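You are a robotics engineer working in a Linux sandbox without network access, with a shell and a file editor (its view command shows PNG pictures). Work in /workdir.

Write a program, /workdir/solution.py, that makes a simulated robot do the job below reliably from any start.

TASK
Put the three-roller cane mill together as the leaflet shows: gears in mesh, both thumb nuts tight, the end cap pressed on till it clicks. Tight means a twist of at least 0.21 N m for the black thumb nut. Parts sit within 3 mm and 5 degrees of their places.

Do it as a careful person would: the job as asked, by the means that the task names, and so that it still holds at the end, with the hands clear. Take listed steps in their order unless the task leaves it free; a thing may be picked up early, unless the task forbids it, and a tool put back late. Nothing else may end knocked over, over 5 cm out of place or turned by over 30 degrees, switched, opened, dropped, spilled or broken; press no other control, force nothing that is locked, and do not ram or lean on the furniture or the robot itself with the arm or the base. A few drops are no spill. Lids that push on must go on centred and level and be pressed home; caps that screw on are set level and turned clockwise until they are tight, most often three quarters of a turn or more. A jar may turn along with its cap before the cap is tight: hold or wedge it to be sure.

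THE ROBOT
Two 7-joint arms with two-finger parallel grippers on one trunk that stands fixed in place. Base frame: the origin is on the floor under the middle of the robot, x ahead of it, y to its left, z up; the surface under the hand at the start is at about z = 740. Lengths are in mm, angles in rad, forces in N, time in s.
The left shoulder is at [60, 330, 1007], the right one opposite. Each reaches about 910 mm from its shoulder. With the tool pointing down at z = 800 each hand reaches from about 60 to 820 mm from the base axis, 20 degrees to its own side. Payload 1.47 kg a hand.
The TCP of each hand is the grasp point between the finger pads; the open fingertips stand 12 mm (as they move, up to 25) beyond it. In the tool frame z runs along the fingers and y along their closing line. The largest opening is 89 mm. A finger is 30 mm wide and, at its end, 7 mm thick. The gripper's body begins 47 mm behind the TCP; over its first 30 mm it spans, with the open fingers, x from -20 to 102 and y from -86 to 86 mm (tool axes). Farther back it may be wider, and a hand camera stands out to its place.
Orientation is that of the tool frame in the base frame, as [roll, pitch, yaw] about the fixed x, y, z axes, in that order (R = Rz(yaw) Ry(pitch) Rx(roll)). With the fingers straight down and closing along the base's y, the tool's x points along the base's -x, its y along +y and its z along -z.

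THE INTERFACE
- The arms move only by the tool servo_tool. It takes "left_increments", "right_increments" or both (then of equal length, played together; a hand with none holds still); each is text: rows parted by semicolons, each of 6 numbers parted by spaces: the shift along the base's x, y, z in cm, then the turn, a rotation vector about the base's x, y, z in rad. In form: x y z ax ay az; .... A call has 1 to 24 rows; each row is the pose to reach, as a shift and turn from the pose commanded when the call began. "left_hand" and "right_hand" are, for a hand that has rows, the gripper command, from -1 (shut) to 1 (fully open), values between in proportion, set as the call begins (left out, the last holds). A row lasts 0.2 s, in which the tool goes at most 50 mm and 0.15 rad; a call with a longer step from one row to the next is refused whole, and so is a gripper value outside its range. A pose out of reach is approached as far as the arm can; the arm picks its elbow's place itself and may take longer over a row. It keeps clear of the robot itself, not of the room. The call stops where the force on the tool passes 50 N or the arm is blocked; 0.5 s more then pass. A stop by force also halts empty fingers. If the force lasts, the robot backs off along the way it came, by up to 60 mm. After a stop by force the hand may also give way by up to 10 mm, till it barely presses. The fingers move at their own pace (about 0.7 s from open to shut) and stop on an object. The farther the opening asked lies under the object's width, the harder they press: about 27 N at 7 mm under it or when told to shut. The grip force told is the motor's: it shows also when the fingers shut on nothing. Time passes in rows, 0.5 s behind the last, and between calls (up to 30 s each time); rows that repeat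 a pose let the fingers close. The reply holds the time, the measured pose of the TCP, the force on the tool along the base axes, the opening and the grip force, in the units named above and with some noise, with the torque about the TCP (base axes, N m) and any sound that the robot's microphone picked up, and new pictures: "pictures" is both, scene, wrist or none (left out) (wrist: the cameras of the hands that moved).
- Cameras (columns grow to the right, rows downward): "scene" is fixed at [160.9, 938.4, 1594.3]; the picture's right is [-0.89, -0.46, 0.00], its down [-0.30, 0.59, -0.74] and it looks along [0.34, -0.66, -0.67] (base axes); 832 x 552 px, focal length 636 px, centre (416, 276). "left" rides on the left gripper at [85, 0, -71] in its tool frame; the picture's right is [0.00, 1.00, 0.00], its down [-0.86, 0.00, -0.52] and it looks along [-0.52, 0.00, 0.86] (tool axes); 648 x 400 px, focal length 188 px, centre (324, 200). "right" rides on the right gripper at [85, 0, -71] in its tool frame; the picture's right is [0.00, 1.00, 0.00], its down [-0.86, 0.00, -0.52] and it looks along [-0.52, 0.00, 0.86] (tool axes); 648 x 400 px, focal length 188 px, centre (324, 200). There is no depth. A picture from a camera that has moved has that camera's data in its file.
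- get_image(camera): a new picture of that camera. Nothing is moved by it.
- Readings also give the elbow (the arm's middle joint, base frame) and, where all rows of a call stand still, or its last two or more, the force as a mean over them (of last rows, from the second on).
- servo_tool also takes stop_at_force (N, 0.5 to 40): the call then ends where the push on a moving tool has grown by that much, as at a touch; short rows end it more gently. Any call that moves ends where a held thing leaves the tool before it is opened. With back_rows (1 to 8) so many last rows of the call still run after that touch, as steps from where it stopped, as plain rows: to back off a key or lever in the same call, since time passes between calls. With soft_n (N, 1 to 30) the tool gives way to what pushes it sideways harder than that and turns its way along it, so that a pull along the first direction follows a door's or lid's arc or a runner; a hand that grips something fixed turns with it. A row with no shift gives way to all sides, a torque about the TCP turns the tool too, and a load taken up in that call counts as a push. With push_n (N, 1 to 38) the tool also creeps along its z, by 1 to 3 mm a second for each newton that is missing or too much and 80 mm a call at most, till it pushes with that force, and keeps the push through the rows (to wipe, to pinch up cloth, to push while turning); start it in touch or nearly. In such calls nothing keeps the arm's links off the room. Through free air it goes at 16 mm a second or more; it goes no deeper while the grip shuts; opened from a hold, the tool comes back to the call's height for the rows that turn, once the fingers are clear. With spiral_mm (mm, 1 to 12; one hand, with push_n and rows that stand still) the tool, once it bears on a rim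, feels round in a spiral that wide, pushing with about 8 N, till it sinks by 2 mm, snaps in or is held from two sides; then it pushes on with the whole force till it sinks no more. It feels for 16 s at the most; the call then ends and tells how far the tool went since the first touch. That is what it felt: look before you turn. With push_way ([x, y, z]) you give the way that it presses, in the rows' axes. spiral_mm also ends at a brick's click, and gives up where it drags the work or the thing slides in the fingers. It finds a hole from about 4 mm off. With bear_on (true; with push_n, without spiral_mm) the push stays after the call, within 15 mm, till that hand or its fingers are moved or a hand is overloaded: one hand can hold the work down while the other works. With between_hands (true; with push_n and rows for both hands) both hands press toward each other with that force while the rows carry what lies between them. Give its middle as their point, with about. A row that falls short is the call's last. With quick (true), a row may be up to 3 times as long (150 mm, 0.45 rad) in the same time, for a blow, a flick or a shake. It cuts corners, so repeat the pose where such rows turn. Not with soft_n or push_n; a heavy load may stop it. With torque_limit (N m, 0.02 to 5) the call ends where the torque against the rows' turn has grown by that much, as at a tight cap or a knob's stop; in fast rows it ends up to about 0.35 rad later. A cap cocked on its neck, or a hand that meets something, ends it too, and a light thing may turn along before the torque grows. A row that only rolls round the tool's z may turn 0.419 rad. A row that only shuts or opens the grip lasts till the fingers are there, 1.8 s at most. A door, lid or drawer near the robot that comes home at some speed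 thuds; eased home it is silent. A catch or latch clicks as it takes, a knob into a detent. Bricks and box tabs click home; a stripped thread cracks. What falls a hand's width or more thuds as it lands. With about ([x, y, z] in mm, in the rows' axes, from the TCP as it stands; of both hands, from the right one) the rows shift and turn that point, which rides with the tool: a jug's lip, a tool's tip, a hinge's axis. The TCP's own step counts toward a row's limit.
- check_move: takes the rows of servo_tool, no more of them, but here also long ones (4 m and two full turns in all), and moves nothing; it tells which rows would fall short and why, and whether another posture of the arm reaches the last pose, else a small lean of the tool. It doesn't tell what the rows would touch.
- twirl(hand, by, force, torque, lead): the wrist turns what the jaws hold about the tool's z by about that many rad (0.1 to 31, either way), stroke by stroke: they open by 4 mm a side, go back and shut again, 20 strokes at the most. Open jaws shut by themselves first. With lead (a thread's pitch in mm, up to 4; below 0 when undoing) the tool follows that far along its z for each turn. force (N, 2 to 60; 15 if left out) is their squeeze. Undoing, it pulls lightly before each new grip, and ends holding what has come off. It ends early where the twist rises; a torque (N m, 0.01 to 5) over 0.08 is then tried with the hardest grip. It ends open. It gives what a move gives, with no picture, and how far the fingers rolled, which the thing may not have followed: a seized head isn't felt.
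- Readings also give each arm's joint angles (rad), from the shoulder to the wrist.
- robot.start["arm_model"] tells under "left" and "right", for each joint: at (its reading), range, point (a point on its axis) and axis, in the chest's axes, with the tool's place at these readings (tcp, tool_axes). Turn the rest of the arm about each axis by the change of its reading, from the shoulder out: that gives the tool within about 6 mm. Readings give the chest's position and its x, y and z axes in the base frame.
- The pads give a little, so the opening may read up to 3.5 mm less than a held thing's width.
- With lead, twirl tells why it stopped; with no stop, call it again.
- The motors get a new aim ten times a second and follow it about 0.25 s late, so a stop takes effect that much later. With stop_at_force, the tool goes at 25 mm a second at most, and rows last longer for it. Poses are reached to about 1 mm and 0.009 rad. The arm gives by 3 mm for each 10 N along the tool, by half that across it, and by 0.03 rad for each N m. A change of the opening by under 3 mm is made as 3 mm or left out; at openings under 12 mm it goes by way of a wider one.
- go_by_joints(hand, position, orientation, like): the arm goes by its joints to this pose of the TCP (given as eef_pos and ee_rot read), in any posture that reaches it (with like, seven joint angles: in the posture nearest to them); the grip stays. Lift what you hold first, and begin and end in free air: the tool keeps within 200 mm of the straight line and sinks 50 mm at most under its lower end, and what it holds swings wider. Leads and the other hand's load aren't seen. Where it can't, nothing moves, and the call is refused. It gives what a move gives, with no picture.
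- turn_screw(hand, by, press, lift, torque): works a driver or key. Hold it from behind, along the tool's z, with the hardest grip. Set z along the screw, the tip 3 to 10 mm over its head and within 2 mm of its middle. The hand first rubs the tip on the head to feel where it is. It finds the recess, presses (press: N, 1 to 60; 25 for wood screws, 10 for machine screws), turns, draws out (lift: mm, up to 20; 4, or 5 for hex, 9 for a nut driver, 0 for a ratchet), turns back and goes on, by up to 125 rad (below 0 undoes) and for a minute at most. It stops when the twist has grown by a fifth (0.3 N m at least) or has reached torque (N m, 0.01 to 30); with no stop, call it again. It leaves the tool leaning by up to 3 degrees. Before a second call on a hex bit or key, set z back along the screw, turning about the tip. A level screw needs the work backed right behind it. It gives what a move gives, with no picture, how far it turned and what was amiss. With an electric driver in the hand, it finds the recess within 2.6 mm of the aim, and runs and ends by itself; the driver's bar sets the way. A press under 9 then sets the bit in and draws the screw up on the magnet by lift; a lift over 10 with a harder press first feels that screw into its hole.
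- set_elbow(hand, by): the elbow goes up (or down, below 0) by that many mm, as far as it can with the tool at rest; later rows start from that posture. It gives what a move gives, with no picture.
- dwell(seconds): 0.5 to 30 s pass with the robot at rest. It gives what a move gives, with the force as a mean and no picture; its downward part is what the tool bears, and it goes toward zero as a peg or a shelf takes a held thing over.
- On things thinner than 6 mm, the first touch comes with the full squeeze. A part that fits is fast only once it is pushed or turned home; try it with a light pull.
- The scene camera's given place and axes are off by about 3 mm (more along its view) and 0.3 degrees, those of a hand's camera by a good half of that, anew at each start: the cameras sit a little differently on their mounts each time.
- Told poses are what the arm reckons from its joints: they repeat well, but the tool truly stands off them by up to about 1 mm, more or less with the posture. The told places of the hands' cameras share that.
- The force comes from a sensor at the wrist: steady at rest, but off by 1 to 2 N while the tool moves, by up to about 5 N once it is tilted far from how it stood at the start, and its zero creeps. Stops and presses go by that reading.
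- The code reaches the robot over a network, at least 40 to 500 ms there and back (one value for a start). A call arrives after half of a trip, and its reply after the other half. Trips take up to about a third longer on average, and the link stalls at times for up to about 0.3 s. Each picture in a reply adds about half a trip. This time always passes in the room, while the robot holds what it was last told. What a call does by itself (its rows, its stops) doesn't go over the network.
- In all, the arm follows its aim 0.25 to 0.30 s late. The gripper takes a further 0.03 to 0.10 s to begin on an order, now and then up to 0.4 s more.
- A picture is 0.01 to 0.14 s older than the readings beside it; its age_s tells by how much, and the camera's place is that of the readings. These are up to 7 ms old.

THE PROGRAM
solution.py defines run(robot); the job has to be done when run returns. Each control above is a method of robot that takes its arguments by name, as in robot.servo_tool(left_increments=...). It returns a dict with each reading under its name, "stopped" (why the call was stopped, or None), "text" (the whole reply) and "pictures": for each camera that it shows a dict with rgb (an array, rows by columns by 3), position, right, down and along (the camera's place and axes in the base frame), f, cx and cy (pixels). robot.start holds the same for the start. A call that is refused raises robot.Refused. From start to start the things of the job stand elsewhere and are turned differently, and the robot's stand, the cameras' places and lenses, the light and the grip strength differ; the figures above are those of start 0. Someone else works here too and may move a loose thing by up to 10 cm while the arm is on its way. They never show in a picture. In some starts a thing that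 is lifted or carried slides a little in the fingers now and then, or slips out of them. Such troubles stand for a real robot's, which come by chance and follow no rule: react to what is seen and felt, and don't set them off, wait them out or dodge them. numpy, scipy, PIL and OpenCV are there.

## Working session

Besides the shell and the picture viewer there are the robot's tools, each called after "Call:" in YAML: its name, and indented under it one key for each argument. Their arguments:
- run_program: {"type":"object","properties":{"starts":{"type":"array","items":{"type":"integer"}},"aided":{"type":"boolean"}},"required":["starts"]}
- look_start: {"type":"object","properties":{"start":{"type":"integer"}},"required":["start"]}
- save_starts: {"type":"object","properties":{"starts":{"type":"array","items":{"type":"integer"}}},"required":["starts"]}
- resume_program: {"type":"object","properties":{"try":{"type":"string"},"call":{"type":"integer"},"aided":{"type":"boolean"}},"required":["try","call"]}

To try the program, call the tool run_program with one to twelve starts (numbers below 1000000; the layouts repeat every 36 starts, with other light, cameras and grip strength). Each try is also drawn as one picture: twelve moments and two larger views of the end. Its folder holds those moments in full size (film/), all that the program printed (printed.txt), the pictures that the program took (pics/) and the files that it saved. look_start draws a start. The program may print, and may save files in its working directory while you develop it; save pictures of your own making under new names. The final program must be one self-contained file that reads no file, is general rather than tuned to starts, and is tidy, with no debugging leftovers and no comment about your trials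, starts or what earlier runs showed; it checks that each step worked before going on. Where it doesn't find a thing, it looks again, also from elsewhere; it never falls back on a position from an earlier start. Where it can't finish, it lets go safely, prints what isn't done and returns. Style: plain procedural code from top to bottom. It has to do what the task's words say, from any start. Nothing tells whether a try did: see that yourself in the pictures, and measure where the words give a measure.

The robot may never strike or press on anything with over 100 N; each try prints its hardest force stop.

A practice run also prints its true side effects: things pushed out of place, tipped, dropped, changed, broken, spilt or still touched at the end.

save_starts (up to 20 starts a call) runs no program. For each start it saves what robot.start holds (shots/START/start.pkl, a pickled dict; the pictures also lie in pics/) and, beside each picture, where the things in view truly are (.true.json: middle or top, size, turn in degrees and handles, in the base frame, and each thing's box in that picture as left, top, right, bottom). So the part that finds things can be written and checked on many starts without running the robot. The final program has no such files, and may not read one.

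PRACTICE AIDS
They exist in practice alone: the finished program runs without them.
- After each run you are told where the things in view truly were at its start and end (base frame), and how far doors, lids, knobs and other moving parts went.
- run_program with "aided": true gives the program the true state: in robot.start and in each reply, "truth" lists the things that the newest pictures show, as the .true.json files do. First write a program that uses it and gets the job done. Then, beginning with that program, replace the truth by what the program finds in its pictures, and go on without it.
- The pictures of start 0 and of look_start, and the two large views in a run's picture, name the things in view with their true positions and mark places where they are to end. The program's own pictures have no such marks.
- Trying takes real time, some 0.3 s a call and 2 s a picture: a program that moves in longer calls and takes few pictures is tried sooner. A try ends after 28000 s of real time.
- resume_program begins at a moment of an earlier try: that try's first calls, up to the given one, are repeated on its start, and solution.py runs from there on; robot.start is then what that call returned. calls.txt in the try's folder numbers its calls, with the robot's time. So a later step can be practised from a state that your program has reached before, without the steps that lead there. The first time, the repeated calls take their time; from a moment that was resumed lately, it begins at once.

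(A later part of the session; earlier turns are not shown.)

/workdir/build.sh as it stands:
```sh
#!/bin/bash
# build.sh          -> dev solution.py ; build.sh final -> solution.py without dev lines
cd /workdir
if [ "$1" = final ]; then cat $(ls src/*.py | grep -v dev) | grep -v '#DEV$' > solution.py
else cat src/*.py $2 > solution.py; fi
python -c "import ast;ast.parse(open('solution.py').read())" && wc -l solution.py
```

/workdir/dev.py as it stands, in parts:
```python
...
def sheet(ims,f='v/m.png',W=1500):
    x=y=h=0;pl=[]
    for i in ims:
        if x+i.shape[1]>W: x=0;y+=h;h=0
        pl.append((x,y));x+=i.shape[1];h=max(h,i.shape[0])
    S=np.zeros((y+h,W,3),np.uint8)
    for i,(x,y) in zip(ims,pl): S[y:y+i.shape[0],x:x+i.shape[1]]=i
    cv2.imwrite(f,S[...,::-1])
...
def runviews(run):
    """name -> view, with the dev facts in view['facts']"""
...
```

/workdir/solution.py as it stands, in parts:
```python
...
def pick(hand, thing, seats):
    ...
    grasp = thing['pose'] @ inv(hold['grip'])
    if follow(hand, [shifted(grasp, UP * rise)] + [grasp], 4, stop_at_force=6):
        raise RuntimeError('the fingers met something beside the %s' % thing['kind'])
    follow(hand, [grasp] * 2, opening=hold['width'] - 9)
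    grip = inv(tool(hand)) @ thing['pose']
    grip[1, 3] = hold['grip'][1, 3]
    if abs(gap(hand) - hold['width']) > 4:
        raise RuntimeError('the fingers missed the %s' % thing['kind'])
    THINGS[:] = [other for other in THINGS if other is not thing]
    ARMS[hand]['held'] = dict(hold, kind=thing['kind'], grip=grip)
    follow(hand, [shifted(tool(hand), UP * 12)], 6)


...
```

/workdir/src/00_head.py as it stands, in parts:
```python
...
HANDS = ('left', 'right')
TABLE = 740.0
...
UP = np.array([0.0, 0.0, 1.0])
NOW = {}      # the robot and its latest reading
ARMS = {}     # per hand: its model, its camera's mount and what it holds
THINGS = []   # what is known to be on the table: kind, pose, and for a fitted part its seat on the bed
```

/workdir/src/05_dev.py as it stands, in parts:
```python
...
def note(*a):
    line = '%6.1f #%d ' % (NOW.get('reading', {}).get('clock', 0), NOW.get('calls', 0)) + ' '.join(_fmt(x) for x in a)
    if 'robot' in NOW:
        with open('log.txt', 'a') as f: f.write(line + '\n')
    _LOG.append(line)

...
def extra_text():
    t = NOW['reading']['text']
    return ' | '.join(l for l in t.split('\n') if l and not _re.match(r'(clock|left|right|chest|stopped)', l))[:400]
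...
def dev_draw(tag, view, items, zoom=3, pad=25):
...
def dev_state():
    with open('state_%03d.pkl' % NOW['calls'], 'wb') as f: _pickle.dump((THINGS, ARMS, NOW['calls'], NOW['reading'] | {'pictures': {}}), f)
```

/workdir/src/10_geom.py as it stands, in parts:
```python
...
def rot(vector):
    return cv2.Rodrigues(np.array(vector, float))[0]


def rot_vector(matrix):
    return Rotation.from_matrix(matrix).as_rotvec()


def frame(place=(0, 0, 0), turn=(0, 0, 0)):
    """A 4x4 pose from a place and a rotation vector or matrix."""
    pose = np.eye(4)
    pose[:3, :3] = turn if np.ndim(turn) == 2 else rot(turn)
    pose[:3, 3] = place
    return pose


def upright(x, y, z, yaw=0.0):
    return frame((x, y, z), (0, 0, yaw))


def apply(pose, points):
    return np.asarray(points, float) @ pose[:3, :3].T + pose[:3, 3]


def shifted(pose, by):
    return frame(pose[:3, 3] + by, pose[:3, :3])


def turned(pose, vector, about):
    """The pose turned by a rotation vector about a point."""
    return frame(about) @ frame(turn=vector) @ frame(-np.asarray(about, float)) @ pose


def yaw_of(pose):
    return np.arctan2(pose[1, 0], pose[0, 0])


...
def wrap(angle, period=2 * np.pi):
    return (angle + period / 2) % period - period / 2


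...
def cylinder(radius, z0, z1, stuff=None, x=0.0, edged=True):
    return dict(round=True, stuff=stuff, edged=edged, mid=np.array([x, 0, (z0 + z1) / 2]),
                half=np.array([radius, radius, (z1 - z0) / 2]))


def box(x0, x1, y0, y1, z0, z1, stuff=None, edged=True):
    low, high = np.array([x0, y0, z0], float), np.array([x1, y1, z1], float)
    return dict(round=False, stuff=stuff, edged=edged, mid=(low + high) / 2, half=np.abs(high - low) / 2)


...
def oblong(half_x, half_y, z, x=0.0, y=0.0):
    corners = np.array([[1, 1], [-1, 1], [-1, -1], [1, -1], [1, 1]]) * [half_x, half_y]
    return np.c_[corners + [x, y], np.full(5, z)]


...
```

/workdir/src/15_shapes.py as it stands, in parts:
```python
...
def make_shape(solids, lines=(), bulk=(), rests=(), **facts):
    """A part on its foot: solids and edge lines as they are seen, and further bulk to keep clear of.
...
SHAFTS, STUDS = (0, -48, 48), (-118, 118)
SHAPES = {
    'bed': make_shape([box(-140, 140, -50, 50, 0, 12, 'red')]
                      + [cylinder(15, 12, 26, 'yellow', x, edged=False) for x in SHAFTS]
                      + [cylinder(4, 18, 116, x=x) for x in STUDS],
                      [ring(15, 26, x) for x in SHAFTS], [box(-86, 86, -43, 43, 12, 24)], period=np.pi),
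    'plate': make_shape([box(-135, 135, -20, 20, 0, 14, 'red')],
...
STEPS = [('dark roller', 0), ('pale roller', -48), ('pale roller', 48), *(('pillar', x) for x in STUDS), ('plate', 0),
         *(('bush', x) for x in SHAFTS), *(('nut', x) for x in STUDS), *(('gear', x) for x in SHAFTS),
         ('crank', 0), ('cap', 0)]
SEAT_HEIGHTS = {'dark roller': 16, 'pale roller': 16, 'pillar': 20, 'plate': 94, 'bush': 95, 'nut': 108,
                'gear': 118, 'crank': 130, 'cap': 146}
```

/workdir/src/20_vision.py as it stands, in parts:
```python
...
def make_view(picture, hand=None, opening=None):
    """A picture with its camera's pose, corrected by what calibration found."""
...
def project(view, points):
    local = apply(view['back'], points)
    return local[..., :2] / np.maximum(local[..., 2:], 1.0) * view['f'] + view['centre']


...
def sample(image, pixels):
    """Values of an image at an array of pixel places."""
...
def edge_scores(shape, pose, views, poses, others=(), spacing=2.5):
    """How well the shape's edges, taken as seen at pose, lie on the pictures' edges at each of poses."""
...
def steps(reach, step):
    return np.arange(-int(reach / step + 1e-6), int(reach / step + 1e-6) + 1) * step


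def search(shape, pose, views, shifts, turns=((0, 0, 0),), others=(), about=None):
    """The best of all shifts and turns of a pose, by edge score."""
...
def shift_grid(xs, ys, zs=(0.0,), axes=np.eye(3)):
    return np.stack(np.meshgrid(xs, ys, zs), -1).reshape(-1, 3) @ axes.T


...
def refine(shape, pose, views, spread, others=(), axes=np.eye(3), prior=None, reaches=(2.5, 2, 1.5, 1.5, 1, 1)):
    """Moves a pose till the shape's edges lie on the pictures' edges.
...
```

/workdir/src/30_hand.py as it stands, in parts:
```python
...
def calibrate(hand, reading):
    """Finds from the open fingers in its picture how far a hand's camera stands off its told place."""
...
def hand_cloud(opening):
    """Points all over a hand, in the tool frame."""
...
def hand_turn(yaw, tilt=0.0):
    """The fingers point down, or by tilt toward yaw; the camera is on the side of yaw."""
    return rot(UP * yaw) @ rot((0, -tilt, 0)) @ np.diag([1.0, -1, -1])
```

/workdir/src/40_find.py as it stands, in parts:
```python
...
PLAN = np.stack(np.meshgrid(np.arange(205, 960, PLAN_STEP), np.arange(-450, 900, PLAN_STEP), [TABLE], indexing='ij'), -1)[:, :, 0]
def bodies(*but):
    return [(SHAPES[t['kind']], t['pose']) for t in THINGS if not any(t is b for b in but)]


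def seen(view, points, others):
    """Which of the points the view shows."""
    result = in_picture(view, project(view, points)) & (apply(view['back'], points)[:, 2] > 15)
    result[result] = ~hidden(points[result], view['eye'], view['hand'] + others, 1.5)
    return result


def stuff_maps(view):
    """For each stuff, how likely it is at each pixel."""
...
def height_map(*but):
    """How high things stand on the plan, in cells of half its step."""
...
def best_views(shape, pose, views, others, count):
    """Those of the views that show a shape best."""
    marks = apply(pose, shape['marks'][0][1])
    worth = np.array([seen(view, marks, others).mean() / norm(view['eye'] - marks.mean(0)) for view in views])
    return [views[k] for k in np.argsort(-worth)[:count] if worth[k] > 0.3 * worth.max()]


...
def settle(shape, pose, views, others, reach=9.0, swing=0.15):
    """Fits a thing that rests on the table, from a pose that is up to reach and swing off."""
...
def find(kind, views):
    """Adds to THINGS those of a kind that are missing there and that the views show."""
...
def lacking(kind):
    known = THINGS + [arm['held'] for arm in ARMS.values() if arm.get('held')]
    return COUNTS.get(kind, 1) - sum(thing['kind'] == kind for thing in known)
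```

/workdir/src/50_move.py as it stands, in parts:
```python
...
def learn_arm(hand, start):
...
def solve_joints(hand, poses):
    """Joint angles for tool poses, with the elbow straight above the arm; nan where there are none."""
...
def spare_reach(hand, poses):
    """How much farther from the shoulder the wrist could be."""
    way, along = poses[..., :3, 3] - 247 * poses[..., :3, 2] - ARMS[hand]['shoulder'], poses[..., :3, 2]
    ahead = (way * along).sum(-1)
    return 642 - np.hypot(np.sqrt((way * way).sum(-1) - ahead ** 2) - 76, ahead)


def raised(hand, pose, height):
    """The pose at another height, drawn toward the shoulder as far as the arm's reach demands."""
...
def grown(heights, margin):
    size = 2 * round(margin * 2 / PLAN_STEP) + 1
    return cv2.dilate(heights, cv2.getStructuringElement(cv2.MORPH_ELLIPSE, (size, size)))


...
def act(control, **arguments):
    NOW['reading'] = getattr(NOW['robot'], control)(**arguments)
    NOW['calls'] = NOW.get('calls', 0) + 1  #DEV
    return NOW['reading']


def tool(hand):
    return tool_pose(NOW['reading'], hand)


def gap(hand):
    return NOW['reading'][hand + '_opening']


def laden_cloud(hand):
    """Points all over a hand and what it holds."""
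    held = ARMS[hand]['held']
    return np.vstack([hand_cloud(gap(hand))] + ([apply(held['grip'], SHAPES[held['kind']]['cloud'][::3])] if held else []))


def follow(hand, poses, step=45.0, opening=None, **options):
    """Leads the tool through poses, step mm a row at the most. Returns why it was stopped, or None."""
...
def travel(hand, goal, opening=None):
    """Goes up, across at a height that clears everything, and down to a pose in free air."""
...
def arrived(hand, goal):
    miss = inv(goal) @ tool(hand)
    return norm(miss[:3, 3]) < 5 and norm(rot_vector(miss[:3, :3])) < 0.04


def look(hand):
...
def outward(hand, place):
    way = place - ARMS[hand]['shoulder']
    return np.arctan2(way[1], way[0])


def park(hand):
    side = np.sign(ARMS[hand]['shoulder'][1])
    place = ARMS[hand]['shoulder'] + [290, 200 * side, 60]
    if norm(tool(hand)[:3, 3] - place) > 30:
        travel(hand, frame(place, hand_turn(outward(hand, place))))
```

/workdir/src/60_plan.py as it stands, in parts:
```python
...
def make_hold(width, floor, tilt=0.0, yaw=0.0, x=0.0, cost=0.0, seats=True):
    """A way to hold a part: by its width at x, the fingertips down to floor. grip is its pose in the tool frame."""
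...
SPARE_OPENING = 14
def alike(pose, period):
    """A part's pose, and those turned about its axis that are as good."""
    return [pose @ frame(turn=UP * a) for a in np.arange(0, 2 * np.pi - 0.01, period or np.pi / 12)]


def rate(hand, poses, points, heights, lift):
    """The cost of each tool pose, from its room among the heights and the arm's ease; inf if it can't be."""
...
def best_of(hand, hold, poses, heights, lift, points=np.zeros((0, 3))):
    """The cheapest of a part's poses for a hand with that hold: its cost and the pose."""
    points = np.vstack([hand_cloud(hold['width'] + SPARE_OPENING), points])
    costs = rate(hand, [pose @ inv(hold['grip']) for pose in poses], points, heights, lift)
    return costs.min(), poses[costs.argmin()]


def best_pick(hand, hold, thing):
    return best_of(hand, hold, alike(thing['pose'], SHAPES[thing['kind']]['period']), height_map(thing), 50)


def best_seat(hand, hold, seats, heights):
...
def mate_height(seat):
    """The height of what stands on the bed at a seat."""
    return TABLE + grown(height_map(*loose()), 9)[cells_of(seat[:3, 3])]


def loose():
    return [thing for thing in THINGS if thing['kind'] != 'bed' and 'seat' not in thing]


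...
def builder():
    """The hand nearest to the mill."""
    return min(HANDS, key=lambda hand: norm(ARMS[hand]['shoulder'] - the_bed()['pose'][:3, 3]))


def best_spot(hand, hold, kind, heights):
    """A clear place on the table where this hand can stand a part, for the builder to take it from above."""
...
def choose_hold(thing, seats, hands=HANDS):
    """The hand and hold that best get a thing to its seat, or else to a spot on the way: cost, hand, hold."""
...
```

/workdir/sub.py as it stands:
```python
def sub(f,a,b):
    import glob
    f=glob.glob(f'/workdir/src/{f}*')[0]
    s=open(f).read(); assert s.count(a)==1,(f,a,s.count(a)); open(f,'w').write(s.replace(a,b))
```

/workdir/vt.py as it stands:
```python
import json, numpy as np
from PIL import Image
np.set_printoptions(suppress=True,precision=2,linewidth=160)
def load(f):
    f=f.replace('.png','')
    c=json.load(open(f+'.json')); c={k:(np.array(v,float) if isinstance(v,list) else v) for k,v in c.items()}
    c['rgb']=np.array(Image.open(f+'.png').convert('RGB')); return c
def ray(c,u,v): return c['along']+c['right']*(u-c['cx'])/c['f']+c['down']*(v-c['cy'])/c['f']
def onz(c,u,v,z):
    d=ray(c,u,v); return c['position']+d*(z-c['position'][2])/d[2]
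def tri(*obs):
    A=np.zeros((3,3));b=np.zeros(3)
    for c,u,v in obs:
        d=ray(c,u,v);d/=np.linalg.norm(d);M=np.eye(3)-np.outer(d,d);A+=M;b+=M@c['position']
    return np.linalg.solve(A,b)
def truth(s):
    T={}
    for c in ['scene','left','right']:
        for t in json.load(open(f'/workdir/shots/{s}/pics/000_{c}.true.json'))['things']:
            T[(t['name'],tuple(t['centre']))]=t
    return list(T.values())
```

```bash
cd /workdir; ls v/ | head -30; python - <<'E'
from dev import *
best=[]
for run in ('008_start0','008_start3','008_start5','008_start7'):
    V=runviews(run); L=[t for t in V[16]['facts']['things'] if t['kind']=='leaflet'][0]['pose']
    for k,v in V.items():
        for name,c in (('above',[45,-125,0]),('gears',[140,-150,0])):
            p=apply(L,np.array([c])+np.array([[0,0,0],[30,50,0],[-30,50,0],[30,-50,0],[-30,-50,0]]))
            if seen(v,p,[]).all():
                uv=project(v,p); best.append((name,cv2.contourArea(np.float32(uv[[1,2,4,3]])),run,k,v,L,c))
ims=[]
for name in ('above','gears'):
    for b in sorted([b for b in best if b[0]==name],key=lambda b:-b[1])[:2]:
        _,a,run,k,v,L,c=b; print(name,a,run,k)
        X,Y=np.meshgrid(np.arange(55,-55,-.25),np.arange(85,-85,-.25),indexing='ij')
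        im=cv2.imread(v['file'])[...,::-1].astype(np.float32)
        uv=project(v,apply(L,np.dstack([X,Y,0*X])+c)).astype(np.float32)
        ims.append((255*(np.clip(cv2.remap(im,uv,None,cv2.INTER_CUBIC),0,255)/255)**.7).astype(np.uint8))
sheet(ims)
E
```

```text
a.png
b.png
c.png
d.png
leaf.png
o1.txt
o2.txt
sc0.png
sc1.png
sc2.png
sc3.png
sc4.png
sc5.png
above 7260.612526386274 008_start3 113
above 7021.105142643544 008_start5 73
gears 5208.981690135784 008_start3 75
gears 4671.2291356166825 008_start7 113
```

View /workdir/v/m.png

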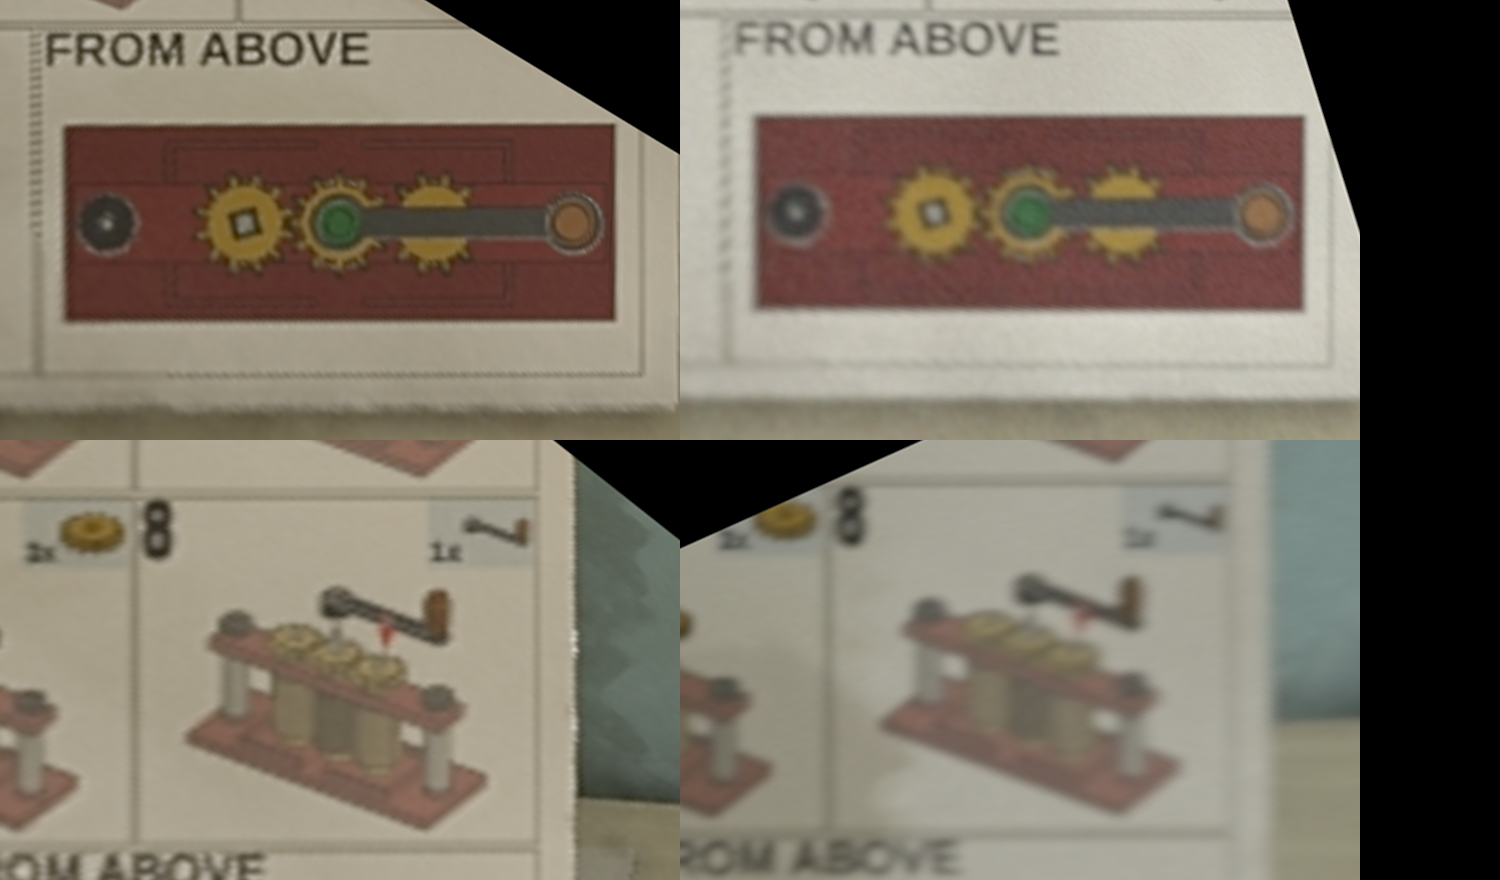

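```bash
cd /workdir; python - <<'E'
from sub import sub
# shapes
sub('15',"""*(('gear', x) for x in SHAFTS),
         ('crank', 0), ('cap', 0)]""","""('gear', -48), ('gear', 48), ('gear', 0),
         ('crank', 0), ('cap', 0)]""")
sub('15',"""def gear_shape():""","""def square_shape(top, *pin):
    \"\"\"The square end of a roller's shaft.\"\"\"
    return make_shape([box(-5.6, 5.6, -5.6, 5.6, 102, top - 1.3), *pin], [oblong(4.6, 4.6, top)], period=np.pi / 2)


def gear_shape():""")
sub('15',"""LEAST_LIKENESS =""","""SQUARES = {'dark roller': square_shape(131, cylinder(3.8, 131, 140)), 'pale roller': square_shape(119)}
LEAST_LIKENESS =""")
sub('15',"'crank': 0.42,","'crank': 0.38,")
sub('15',"'leaflet': 0.4,","'leaflet': 0.35,")
# planning
sub('60','''def best_of(hand, hold, poses, heights, lift, points=np.zeros((0, 3))):
    """The cheapest of a part's poses for a hand with that hold: its cost and the pose."""
    points = np.vstack([hand_cloud(hold['width'] + SPARE_OPENING), points])
    costs = rate(hand, [pose @ inv(hold['grip']) for pose in poses], points, heights, lift)
    return costs.min(), poses[costs.argmin()]
''','''def costs_of(hand, hold, poses, heights, lift, points=np.zeros((0, 3))):
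    """The cost of each of a part's poses for a hand with that hold."""
    points = np.vstack([hand_cloud(hold['width'] + SPARE_OPENING), points])
    return rate(hand, [pose @ inv(hold['grip']) for pose in poses], points, heights, lift)


def cheapest(costs, poses):
    return costs.min(), poses[costs.argmin()]
''')
sub('60','''    return best_of(hand, hold, alike(thing['pose'], SHAPES[thing['kind']]['period']), height_map(thing), 50)
''','''    poses = alike(thing['pose'], SHAPES[thing['kind']]['period'])
    return cheapest(costs_of(hand, hold, poses, height_map(thing), 50), poses)


def seats_for(kind, x):
    """The poses in which a part is in its place on the bed."""
    yaw = np.pi / 12 if kind == 'gear' and x else 0.0
    return alike(the_bed()['pose'] @ upright(x, 0, SEAT_HEIGHTS[kind], yaw), SHAPES[kind]['period'])


def roller_under(seat):
    return min((thing for thing in THINGS if thing['kind'] in SQUARES), key=lambda t: norm((t['pose'] - seat)[:2, 3]))


def on_square(seat):
    """The pose above a seat in which a gear or the crank has just slipped onto its roller's square."""
    roller = roller_under(seat)
    top = apply(roller['pose'], SQUARES[roller['kind']]['lines'][0][0])[2]
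    return upright(*seat[:2, 3], top - 9, yaw_of(seat) + wrap(yaw_of(roller['pose']) - yaw_of(seat), np.pi / 2))
''')
sub('60','''def best_seat(hand, hold, seats, heights):
    if not hold['seats']:
        return np.inf, None
    heights = heights.copy()
''','''def best_seat(hand, hold, kind, x, heights):
    if not hold['seats']:
        return np.inf, None
    seats, heights = seats_for(kind, x), heights.copy()
''')
sub('60','''    return best_of(hand, hold, seats, heights, mate_height(seats[0]) + 15 - seats[0][2, 3])
''','''    costs = costs_of(hand, hold, seats, heights, mate_height(seats[0]) + 15 - seats[0][2, 3])
    if kind == 'gear':
        costs = np.maximum(costs, costs_of(hand, hold, [on_square(seat) for seat in seats], heights, 25))
    return cheapest(costs, seats)
''')
sub('60','''        best = min(best, best_of(hand, hold, alike(frame(PLAN[cell]), 0), heights, 50, points), key=lambda b: b[0])
''','''        poses = alike(frame(PLAN[cell]), 0)
        best = min(best, cheapest(costs_of(hand, hold, poses, heights, 50, points), poses), key=lambda b: b[0])
''')
sub('60',"def choose_hold(thing, seats, hands=HANDS):","def choose_hold(thing, x, hands=HANDS):")
sub('60',"best_seat(hand, hold, seats, heights)[0]","best_seat(hand, hold, thing['kind'], x, heights)[0]")
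sub('60',"make_hold(32, 3, tilt, seats=not tilt)","make_hold(32, 4, tilt, seats=not tilt)")
sub('60','''def loose():
    return [thing for thing in THINGS if thing['kind'] != 'bed' and 'seat' not in thing]


def the_bed():
    return next(thing for thing in THINGS if thing['kind'] == 'bed')


''','')
sub('40','''def seen(view''','''def loose():
    return [thing for thing in THINGS if thing['kind'] != 'bed' and 'seat' not in thing]


def the_bed():
    return next(thing for thing in THINGS if thing['kind'] == 'bed')


def forget(thing):
    THINGS[:] = [other for other in THINGS if other is not thing]


def seen(view''')
sub('40','''def likeness(shape, pose, views, others):
    """How well colours and edges bear out a shape at a pose: about 0.5 if it is there, 0 if not, None if unseen."""
    chances = []
    for stuff, marks in shape['marks']:
        marks = apply(pose, marks)
        values = [sample(stuff_maps(view)[stuff], project(view, marks[seen(view, marks, others)])) for view in views]
        if sum(map(len, values)) > 0.3 * len(marks):
            chances.append(np.concatenate(values).mean())
        elif not chances:
            return None
    return np.sqrt(chances[0] * (0.5 + 0.5 * np.mean(chances[1:] or [1])) * max(0, edge_scores(shape, pose, views, [pose], others)[0]))
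''','''def colour_match(shape, pose, views, others):
    """How well the colours bear out a shape at a pose, from 0 to 1; None if it is out of sight."""
    chances = []
    for stuff, marks in shape['marks']:
        marks = apply(pose, marks)
        values = [sample(stuff_maps(view)[stuff], project(view, marks[seen(view, marks, others)])) for view in views]
        if sum(map(len, values)) > 0.3 * len(marks):
            chances.append(np.concatenate(values).mean())
        elif not chances:
            return None
    return chances[0] * (0.5 + 0.5 * np.mean(chances[1:] or [1]))


def likeness(shape, pose, views, others):
    """How well colours and edges bear out a shape at a pose: about 0.5 if it is there, near 0 if not."""
    edges = edge_scores(shape, pose, views, [pose], others)[0]
    return np.sqrt((colour_match(shape, pose, views, others) or 0) * max(0, edges))
''')
sub('40',"likeness(shape, pose, chosen, others) or 0, pose","likeness(shape, pose, chosen, others), pose")
# travel margins
sub('50','''def clearance(points''','''def wary_heights():
    """Heights to keep above in free air, which allow for loose parts having been moved."""
    parts = [thing for thing in loose() if thing['kind'] != 'leaflet']
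    return np.maximum(grown(height_map(), 20), cv2.dilate(height_map(*(t for t in THINGS if not any(t is p for p in parts))), np.ones((141, 141))))


def clearance(points''')
sub('50',"heights = grown(height_map(), 20)\n","heights = wary_heights()\n")
E
cat > src/70_look.py <<'E'


# ---------------------------------------------------------------- keeping track of things

# Where the hands look at the table from: first high up, then lower and from other sides.
LOOKOUTS = [
    [('right', 570, -130, 1060, 0), ('left', 540, 110, 1060, 0), ('left', 600, 400, 1060, 0), ('left', 520, 650, 1060, 0)],
    [('right', 380, -200, 980, 0), ('right', 650, -300, 980, 0), ('right', 640, -40, 980, 0.6), ('left', 360, 60, 980, -0.7),
     ('left', 640, 200, 980, -0.6), ('left', 360, 330, 980, 0), ('left', 690, 450, 980, 0.2), ('left', 370, 640, 980, 0.7),
     ('left', 600, 700, 980, 0.5)],
]


def survey(lookouts, views=()):
    """Looks over the whole table, and finds what has moved or isn't known."""
    views = list(views)
    for hand, x, y, z, yaw in lookouts:
        park(other(hand))
        poses = [raised(hand, frame((x, y, z), hand_turn(yaw, 0.25)), z + up) for up in range(0, 150, 20)]
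        travel(hand, first_free(hand, poses))
        views.append(look(hand))
    for thing in THINGS[:]:
        shape, others = SHAPES[thing['kind']], bodies(thing)
        chosen = best_views(shape, thing['pose'], views, others, 3)
        if thing['kind'] == 'bed':
            fit_mill(chosen)
        elif 'seat' not in thing and chosen:
            thing['pose'] = settle(shape, thing['pose'], chosen, others)
            note('resurvey', thing['kind'], likeness(shape, thing['pose'], chosen, others))  #DEV
            if likeness(shape, thing['pose'], chosen, others) < 0.7 * LEAST_LIKENESS[thing['kind']]:
                forget(thing)
    for kind in SHAPES:
        if lacking(kind):
            find(kind, views)


def review(view):
    """Finds those loose things again that a close view shows to have gone from their places."""
    gone = []
    for thing in loose():
        if norm((thing['pose'][:3, 3] - view['eye'])[:2]) < 230 and thing['kind'] != 'leaflet':
            match = colour_match(SHAPES[thing['kind']], thing['pose'], [view], bodies(thing))
            if match is not None and match < 0.3: note('review', thing['kind'], match, thing['pose'])  #DEV
            if match is not None and match < 0.1:
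                gone.append(thing)
    for thing in gone:
        forget(thing)
        find(thing['kind'], [view])
        if lacking(thing['kind']):
            THINGS.append(thing)


def mill_shape(*but):
    """The bed with the parts that are fitted to it, as one shape."""
    solids, lines = list(SHAPES['bed']['solids']), list(SHAPES['bed']['lines'])
    for thing in THINGS:
        if 'seat' in thing and not any(thing is b for b in but):
            shape = SHAPES[thing['kind']]
            solids += [dict(solid, mid=apply(thing['seat'], solid['mid'])) for solid in shape['solids']]
            lines += [apply(thing['seat'], line) for line in shape['lines']]
    return dict(SHAPES['bed'], solids=solids, lines=lines, radius=200)


def move_mill(pose):
    the_bed()['pose'] = pose
    for thing in THINGS:
        if 'seat' in thing:
            thing['pose'] = pose @ thing['seat']


def fit_mill(views):
    """Measures where the mill stands."""
    shape, others = mill_shape(), [(SHAPES[thing['kind']], thing['pose']) for thing in loose()]
    before = the_bed()['pose']
    for reach, swing in ((4.5, 0.016), (18, 0.1), (110, 0.3)):
        pose = shifted(before, UP * (TABLE - before[2, 3]))
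        while True:
            step = max(1.5, reach / 27)
            pose, _ = search(shape, pose, views[-2:], shift_grid(steps(reach, step), steps(reach, step)),
                             np.outer(steps(swing, step / 150), UP), others)
            break
        pose, share = refine(shape, pose, views, [3, 3, 1, 0, 0, 0.02], others)
        score = edge_scores(shape, pose, views, [pose], others)[0]
        note('mill', pose, 'moved', (pose - before)[:3, 3], 'share', share, 'edges', score)  #DEV
        [dev_draw('mill', view, [(shape, pose)]) for view in views[-1:]]  #DEV
        if score > 0.35:
            return move_mill(pose)
    raise RuntimeError('the mill does not look as it should')


def fit_square(roller, views):
    """Measures how a fitted roller's square is turned."""
    shape, others = SQUARES[roller['kind']], bodies(roller)
    views = [view for view in views if seen(view, apply(roller['pose'], shape['lines'][0]), others).all()]
    if views:
        pose, _ = search(shape, roller['pose'], views, shift_grid(steps(1.2, 0.4), steps(1.2, 0.4)),
                         np.outer(steps(np.pi / 4, 0.05), UP), others)
        pose, share = refine(shape, pose, views, [0.5, 0.5, 0.2, 0, 0, 0.05], others, reaches=(1, 1))
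        note('square', roller['kind'], roller['seat'][0, 3], np.degrees(wrap(yaw_of(pose), np.pi / 2)), (pose - roller['pose'])[:3, 3], share, edge_scores(shape, pose, views, [pose], others))  #DEV
        dev_draw('square %d' % roller['seat'][0, 3], views[-1], [(shape, pose)], 4, 10)  #DEV
        roller['seat'] = upright(*roller['seat'][:3, 3], yaw_of(pose) - yaw_of(the_bed()['pose']))
        roller['pose'] = the_bed()['pose'] @ roller['seat']


def holding(hand):
    held = ARMS[hand]['held']
    return held is not None and abs(gap(hand) - held['width']) < 4


def fit_held(hand, views):
    """Measures how a part sits in the fingers."""
    held = ARMS[hand]['held']
    shape = SHAPES[held['kind']]
    if not holding(hand):
        raise RuntimeError('the %s slipped out of the fingers' % held['kind'])
    riding = []
    for view in views:
        pose = inv(view['tool']) @ view['pose']
        riding.append(dict(view, pose=pose, back=inv(pose), eye=pose[:3, 3], hand=[(view['hand'][0][0], np.eye(4))]))
    swings = shape['radius'] > 45 or shape['top'] > 50
    grip, _ = search(shape, held['grip'], riding[-1:], shift_grid(steps(4, 0.5), [0]),
                     np.outer(steps(0.04 * swings, 0.01), [0, 1, 0]), about=np.array([0, 0, 10.0]))
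    spread = [2, 0.4, 0.1, 0.004, 0.03 if swings else 0.004, 0.05 * (0 < shape['period'] != np.pi)]
    grip, share = refine(shape, grip, riding, spread, prior=held['grip'], reaches=(1.5, 1.5, 1, 1))
    note('held', held['kind'], 'change', (grip - held['grip'])[:3, 3], np.degrees(rot_vector(grip[:3, :3] @ held['grip'][:3, :3].T)), 'share', share, 'edges', edge_scores(shape, grip, riding, [grip]))  #DEV
    dev_draw('held', riding[-1], [(shape, grip)])  #DEV
    held['grip'] = grip


def fit_seated(thing, view):
    """How far above its seat a fitted part is seen to be."""
    shape, others = SHAPES[thing['kind']], bodies(thing)
    pose, _ = search(shape, thing['pose'], [view], shift_grid([0], [0], np.arange(-2, 16, 0.5)), others=others)
    pose, share = refine(shape, pose, [view], [0.2, 0.2, 2, 0, 0, 0.03 * (shape['period'] > 0)], others, reaches=(1.5, 1, 1))
    note('SEATED', thing['kind'], (pose - thing['pose'])[:3, 3], np.degrees(wrap(yaw_of(pose) - yaw_of(thing['pose']))), 'share', share, 'edges', edge_scores(shape, pose, [view], [pose], others), 'colour', colour_match(shape, pose, [view], others))  #DEV
    dev_draw('seated', view, [(shape, pose)])  #DEV
    return (pose - thing['pose'])[2, 3]


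def first_free(hand, poses, opening=None):
    """The first of the poses that a hand can take up in free air."""
    points = np.vstack([laden_cloud(hand), hand_cloud(opening or gap(hand))])
    fit = (clearance(points, poses, wary_heights()) > 10) & ~np.isnan(solve_joints(hand, poses)[:, 0])
    if not fit.any():
        raise RuntimeError('the %s hand gets no view' % hand)
    return poses[fit.argmax()]


def look_from_above(hand, turn, target, height, opening=None):
    """A picture with the camera over a target, about height above it."""
    pose = frame(target + UP * height - turn @ ARMS[hand]['mount'][:3, 3], turn)
    travel(hand, first_free(hand, [raised(hand, pose, pose[2, 3] + up) for up in range(0, 300, 15)], opening), opening)
    return look(hand)
E
cat > src/80_job.py <<'E'


# ---------------------------------------------------------------- handling parts

def nearest(poses, pose):
    return max(poses, key=lambda other: np.trace(other[:3, :3].T @ pose[:3, :3]))


def locate(thing, views, reach, swing):
    """Fits a loose thing in close views; the last of them has to show it."""
    shape, others = SHAPES[thing['kind']], bodies(thing)
    pose = settle(shape, thing['pose'], views, others, reach, swing)
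    note('view', len(views), thing['kind'], pose, (pose - thing['pose'])[:3, 3], 'like', likeness(shape, pose, views[-1:], others), colour_match(shape, pose, views[-1:], others))  #DEV
    dev_draw('pick', views[-1], [(shape, pose)])  #DEV
    if likeness(shape, pose, views[-1:], others) < 0.6 * LEAST_LIKENESS[thing['kind']]:
        raise RuntimeError('the %s is not where it was' % thing['kind'])
    thing['pose'] = pose


def pick(hand, hold, thing, x):
    """Looks closely at a thing and takes it up."""
    shape = SHAPES[thing['kind']]
    grasp = best_pick(hand, hold, thing)[1] @ inv(hold['grip'])
    top = apply(thing['pose'], shape['cloud'])[:, 2].max()
    target = apply(thing['pose'], shape['middle'])
    views = [look_from_above(hand, grasp[:3, :3], target, top - target[2] + 140, hold['width'] + SPARE_OPENING)]
    locate(thing, views, 9, 0.15)
    review(views[0])
    hold = choose_hold(thing, x, [hand])[2]
    if hold is None:
        raise RuntimeError('the %s hand finds no hold on the %s' % (hand, thing['kind']))
    thing['pose'] = best_pick(hand, hold, thing)[1]
    grasp = thing['pose'] @ inv(hold['grip'])
    rise = min(50, top + 12 - apply(grasp, hand_cloud(hold['width']))[:, 2].min())
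    move_in(hand, shifted(grasp, UP * rise), hold['width'] + SPARE_OPENING)
    views.append(look(hand))
    locate(thing, views, 0, 0)
    thing['pose'] = nearest(alike(thing['pose'], shape['period']), grasp @ hold['grip'])
    grasp = thing['pose'] @ inv(hold['grip'])
    if follow(hand, [shifted(grasp, UP * rise)] + [grasp], 4, stop_at_force=6):
        hold['failed'] = hold.get('failed', 0) + 2
        raise RuntimeError('the fingers met something beside the %s' % thing['kind'])
    follow(hand, [grasp] * 2, opening=hold['width'] - 9)
    if abs(gap(hand) - hold['width']) > 4:
        follow(hand, [grasp] * 2, opening=hold['width'] + SPARE_OPENING)
        raise RuntimeError('the fingers missed the %s' % thing['kind'])
    grip = inv(tool(hand)) @ thing['pose']
    grip[1, 3] = hold['grip'][1, 3]
    forget(thing)
    ARMS[hand]['held'] = dict(hold, kind=thing['kind'], grip=grip)
    if follow(hand, [shifted(tool(hand), UP * 12)], 6) or not holding(hand):
        raise RuntimeError('the %s slipped out of the fingers' % thing['kind'])


def move_in(hand, goal, opening=None):
    """Goes to a pose close to things: straight if that is clear, else over them."""
    points, start = laden_cloud(hand), tool(hand)
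    shift, turn = (goal - start)[:3, 3], rot_vector(goal[:3, :3] @ start[:3, :3].T)
    if norm(turn) < 0.9 and norm(shift) < 250 and (opening is None or abs(opening - gap(hand)) < 4):
        for via in (frame(start[:3, 3] + shift * [1, 1, 0.5], goal[:3, :3]), frame(start[:3, 3] + shift * [1, 1, 0], goal[:3, :3])):
            path = [frame(start[:3, 3] + (via - start)[:3, 3] * k, rot(turn * k) @ start[:3, :3]) for k in np.linspace(0, 1, 12)]
            if clearance(points, path, grown(height_map(), 8)).min() > 5 and spare_reach(hand, via) > 0:
                if follow(hand, [via, via, goal, goal], 30) or not arrived(hand, goal):
                    raise RuntimeError('the %s arm was stopped on its way' % hand)
                return
    travel(hand, goal, opening)


def let_go(hand, **facts):
    """Opens the fingers and draws them up. Returns the thing that was held."""
    held = ARMS[hand]['held']
    thing = dict(kind=held['kind'], pose=tool(hand) @ held['grip'], **facts)
    follow(hand, [tool(hand)] * 2, opening=held['width'] + SPARE_OPENING)
    ARMS[hand]['held'] = None
    THINGS.append(thing)
    follow(hand, [raised(hand, tool(hand), tool(hand)[2, 3] + 50)], 20)
    return thing


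def set_down(hand):
    """Stands the held part on a clear spot of the table."""
    held = ARMS[hand]['held']
    _, spot = best_spot(hand, held, held['kind'], height_map())
    if spot is None:
        raise RuntimeError('there is no room to stand the %s' % held['kind'])
    travel(hand, shifted(spot @ inv(held['grip']), UP * 40))
    fit_held(hand, [look(hand)])
    goal = spot @ inv(held['grip'])
    follow(hand, [shifted(goal, UP * 6)], 20)
    follow(hand, [shifted(goal, -UP * 3)], 1.0, stop_at_force=3)
    let_go(hand)


# ---------------------------------------------------------------- fitting parts

def carry_to(hand, pose, step=5.0, **options):
    """Moves the held part to a pose. Returns how far above it the part ends."""
    held = ARMS[hand]['held']
    follow(hand, [pose @ inv(held['grip'])], step, **options)
    if not holding(hand):
        raise RuntimeError('the %s slipped out of the fingers' % held['kind'])
    return (tool(hand) @ held['grip'] - pose)[2, 3]


def aim(hand, kind, x):
    """Brings the held part over its seat, measuring both. Returns the seat."""
    held, keyed = ARMS[hand]['held'], kind in ('gear', 'crank')
    seat, views = best_seat(hand, held, kind, x, height_map())[1], []
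    mate = mate_height(seat)
    for height in (45, 15, 4):
        start = on_square(seat) if keyed else seat
        over = shifted(start, UP * (mate + height - start[2, 3]))
        if height == 45:
            turn = (start @ inv(held['grip']))[:3, :3]
            for aside in (70, -70) if kind == 'plate' else (0,):
                views.append(look_from_above(hand, turn, np.r_[seat[:2, 3], mate] + aside * turn[:, 1], 100))
        elif height == 15:
            move_in(hand, over @ inv(held['grip']))
            views.append(look(hand))
        else:
            carry_to(hand, over)
            return seat
        fit_mill(views)
        fit_held(hand, views)
        if keyed:
            fit_square(roller_under(seat), views)
        seat = nearest(seats_for(kind, x), seat)


def feel_in(hand, goal, turns=(0, 0, 0, 0)):
    """Lowers the held part to a pose; where it sticks it feels round, turned by the next of the turns."""
    held = ARMS[hand]['held']
    for turn in turns:
        pose = goal @ frame(turn=UP * turn)
        if turn:
            carry_to(hand, shifted(pose, UP * ((tool(hand) @ held['grip'] - goal)[2, 3] + 2)), stop_at_force=12)
        left = carry_to(hand, shifted(pose, -UP * 2), 2.0, stop_at_force=6) - 2
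        note('PUSH', held['kind'], 'left', left, 'side', (tool(hand) @ held['grip'] - goal)[:2, 3])  #DEV
        if left > 2:
            follow(hand, [tool(hand)] * 4, push_n=10, spiral_mm=4, push_way=[0, 0, -1])
            miss = (tool(hand) @ held['grip'] - goal)[:3, 3]
            note('SPIRAL', 'left', miss[2], 'side', miss[:2])  #DEV
            if miss[2] < left - 2:
                goal = shifted(pose, miss * [1, 1, 0])
            left = miss[2]
        if left < 2:
            return goal
    raise RuntimeError('the %s does not go in' % held['kind'])


def key_on(hand, seat):
    """Slips a gear or the crank onto its square, turns it to where it belongs and lowers it."""
    start = on_square(seat)
    at = feel_in(hand, start, (0, 0.12, -0.12, 0.25, -0.25, 0.45, -0.45, 0.7))
    seat = shifted(seat, (at - start)[:3, 3])
    carry_to(hand, at)
    carry_to(hand, shifted(seat, UP * (start - seat)[2, 3]), torque_limit=0.5)
    feel_in(hand, seat, (0, 0.1, -0.1, 0.2, -0.2))


def press_on(hand, seat):
    """Presses the cap onto its pin till it clicks."""
    note('CAP touch', carry_to(hand, seat, 1.5, stop_at_force=4))
    for force in (15, 25, 36):
        follow(hand, [tool(hand)] * 10, push_n=force, push_way=[0, 0, -1])
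        note('CAP', force, (tool(hand) @ ARMS[hand]['held']['grip'] - seat)[:3, 3], [k for k in NOW['reading'] if not k.startswith(('left', 'right'))])
        if 'click' in NOW['reading']['text']:
            break
    note('CAP pull', carry_to(hand, shifted(seat, UP * 5), 1, stop_at_force=4))


def screw_on(hand, seat):
    """Starts a thumb nut on its stud and turns it tight."""
    held = ARMS[hand]['held']
    left = carry_to(hand, seat, 1.0, stop_at_force=4)
    note('NUT touch', left, (tool(hand) @ held['grip'] - seat)[:2, 3])
    if seat[1, 3] > the_bed()['pose'][1, 3]:
        follow(hand, [tool(hand)] * 4, push_n=6, spiral_mm=2.5, push_way=[0, 0, -1])
        note('NUT spiral', (tool(hand) @ held['grip'] - seat)[:3, 3])
    start = tool(hand)
    axis = (start @ held['grip'])[:3, 3]
    follow(hand, [turned(start, -UP * a, axis) for a in np.arange(0.1, 1.81, 0.1)], push_n=5, torque_limit=0.3)
    note('NUT turned', (tool(hand) @ held['grip'] - seat)[:3, 3], NOW['reading'][hand + '_torque'])
    z = tool(hand)[2, 3]
    follow(hand, [shifted(tool(hand), UP * 6)], 1, stop_at_force=10)
    note('NUT pull', tool(hand)[2, 3] - z)
    follow(hand, [shifted(tool(hand), -UP * 7)], 1, stop_at_force=3)
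    for _ in range(4):
        act('twirl', hand=hand, by=22, force=15, torque=0.3, lead=1.1)
        note('TWIRL', tool(hand), (tool(hand) @ held['grip'] - seat)[:3, 3], gap(hand), NOW['reading']['stopped'], extra_text())
        if NOW['reading']['stopped']:
            break
    act('twirl', hand=hand, by=1, force=15, torque=0.3)
    note('TWIRL again', tool(hand), NOW['reading']['stopped'], extra_text(), [k for k in NOW['reading'] if not k.startswith(('left', 'right'))])


FITTERS = {'nut': screw_on, 'gear': key_on, 'crank': key_on, 'cap': press_on}


def fetch(kind, x):
    """Gets a part into a hand that can fit it, standing it elsewhere first if need be. Returns the hand."""
    for _ in range(3):
        plans = [(*choose_hold(thing, x), thing) for thing in loose() if thing['kind'] == kind]
        cost, hand, hold, thing = min(plans, key=lambda plan: plan[0], default=(np.inf, None, None, None))
        if cost == np.inf:
            raise RuntimeError('no %s is found that a hand can take' % kind)
        note('STEP', kind, x, 'cost', cost, hand, hold['cost'], thing['pose'])  #DEV
        park(other(hand))
        pick(hand, hold, thing, x)
        if best_seat(hand, ARMS[hand]['held'], kind, x, height_map())[0] < np.inf:
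            return hand
        set_down(hand)
    raise RuntimeError('no hand gets the %s to its place' % kind)


def do_step(kind, x):
    if kind == 'gear':
        hand, seat = builder(), seats_for(kind, x)[0]
        park(other(hand))
        views = [look_from_above(hand, hand_turn(outward(hand, seat[:3, 3])), seat[:3, 3], 130)]
        fit_mill(views)
        fit_square(roller_under(seat), views)
    hand = fetch(kind, x)
    seat = aim(hand, kind, x)
    FITTERS.get(kind, feel_in)(hand, seat)
    thing = let_go(hand, seat=inv(the_bed()['pose']) @ seat)
    if kind == 'gear':
        roller_under(seat)['seat'][:3, :3] = thing['seat'][:3, :3]
    move_mill(the_bed()['pose'])
    view = look(hand)
    fit_seated(thing, view)
    note('truth', [t for t in NOW['reading'].get('truth', []) if kind in t['name']] if kind in ('nut', 'cap') else '')  #DEV


def recover():
    """Gets the hands free and clear after a mishap."""
    for hand in HANDS:
        if not holding(hand):
            ARMS[hand]['held'] = None
        if tool(hand)[2, 3] < 980:
            follow(hand, [raised(hand, tool(hand), tool(hand)[2, 3] + 60)], 10)
        if holding(hand):
            set_down(hand)


def assemble():
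    for kind, x in STEPS[:NOW.get('upto', 99)]:
        if not any(t['kind'] == kind and 'seat' in t and abs(t['seat'][0, 3] - x) < 9 for t in THINGS):
            for attempt in range(4):
                try:
                    dev_state()  #DEV
                    if attempt:
                        survey(LOOKOUTS[(attempt - 1) % 2])
                    do_step(kind, x)
                    break
                except RuntimeError as trouble:
                    note('TROUBLE', trouble)  #DEV
                    print(trouble)
                    recover()
            else:
                return
    dev_state()  #DEV
    for hand in HANDS:
        park(hand)


def run(robot):
    NOW.update(robot=robot, reading=robot.start)
    for hand in HANDS:
        learn_arm(hand, robot.start)
        calibrate(hand, robot.start)
    survey(LOOKOUTS[0], [make_view(robot.start['pictures'][hand], hand, gap(hand)) for hand in HANDS])
    bed = the_bed()
    bed['pose'] = nearest(alike(bed['pose'], np.pi), upright(0, 0, 0, -np.pi / 2))
    assemble()
E
cat >> src/50_move.py <<'E'


def other(hand):
    return HANDS[hand == 'left']
E
sed -i 's/for other in THINGS if other is not thing/for kept in THINGS if kept is not thing/; s/\[other for kept/[kept for kept/' src/40_find.py; grep -n "other\b" src/*.py | grep -v "other(" | cut -c1-150; ./build.sh
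```

```text
src/15_shapes.py:8:    It is looked for by the colour of its first solid, standing or in one of its other rests.
src/40_find.py:71:        if not any(thing is other for other in but):
src/40_find.py:160:    return any((distance(other['solids'], at, points) < -0.5).mean() > 0.08 for other, at in others)
src/50_move.py:58:    """The pose at another height, drawn toward the shoulder as far as the arm's reach demands."""
src/70_look.py:5:# Where the hands look at the table from: first high up, then lower and from other sides.
src/80_job.py:6:    return max(poses, key=lambda other: np.trace(other[:3, :3].T @ pose[:3, :3]))
1455 solution.py
```

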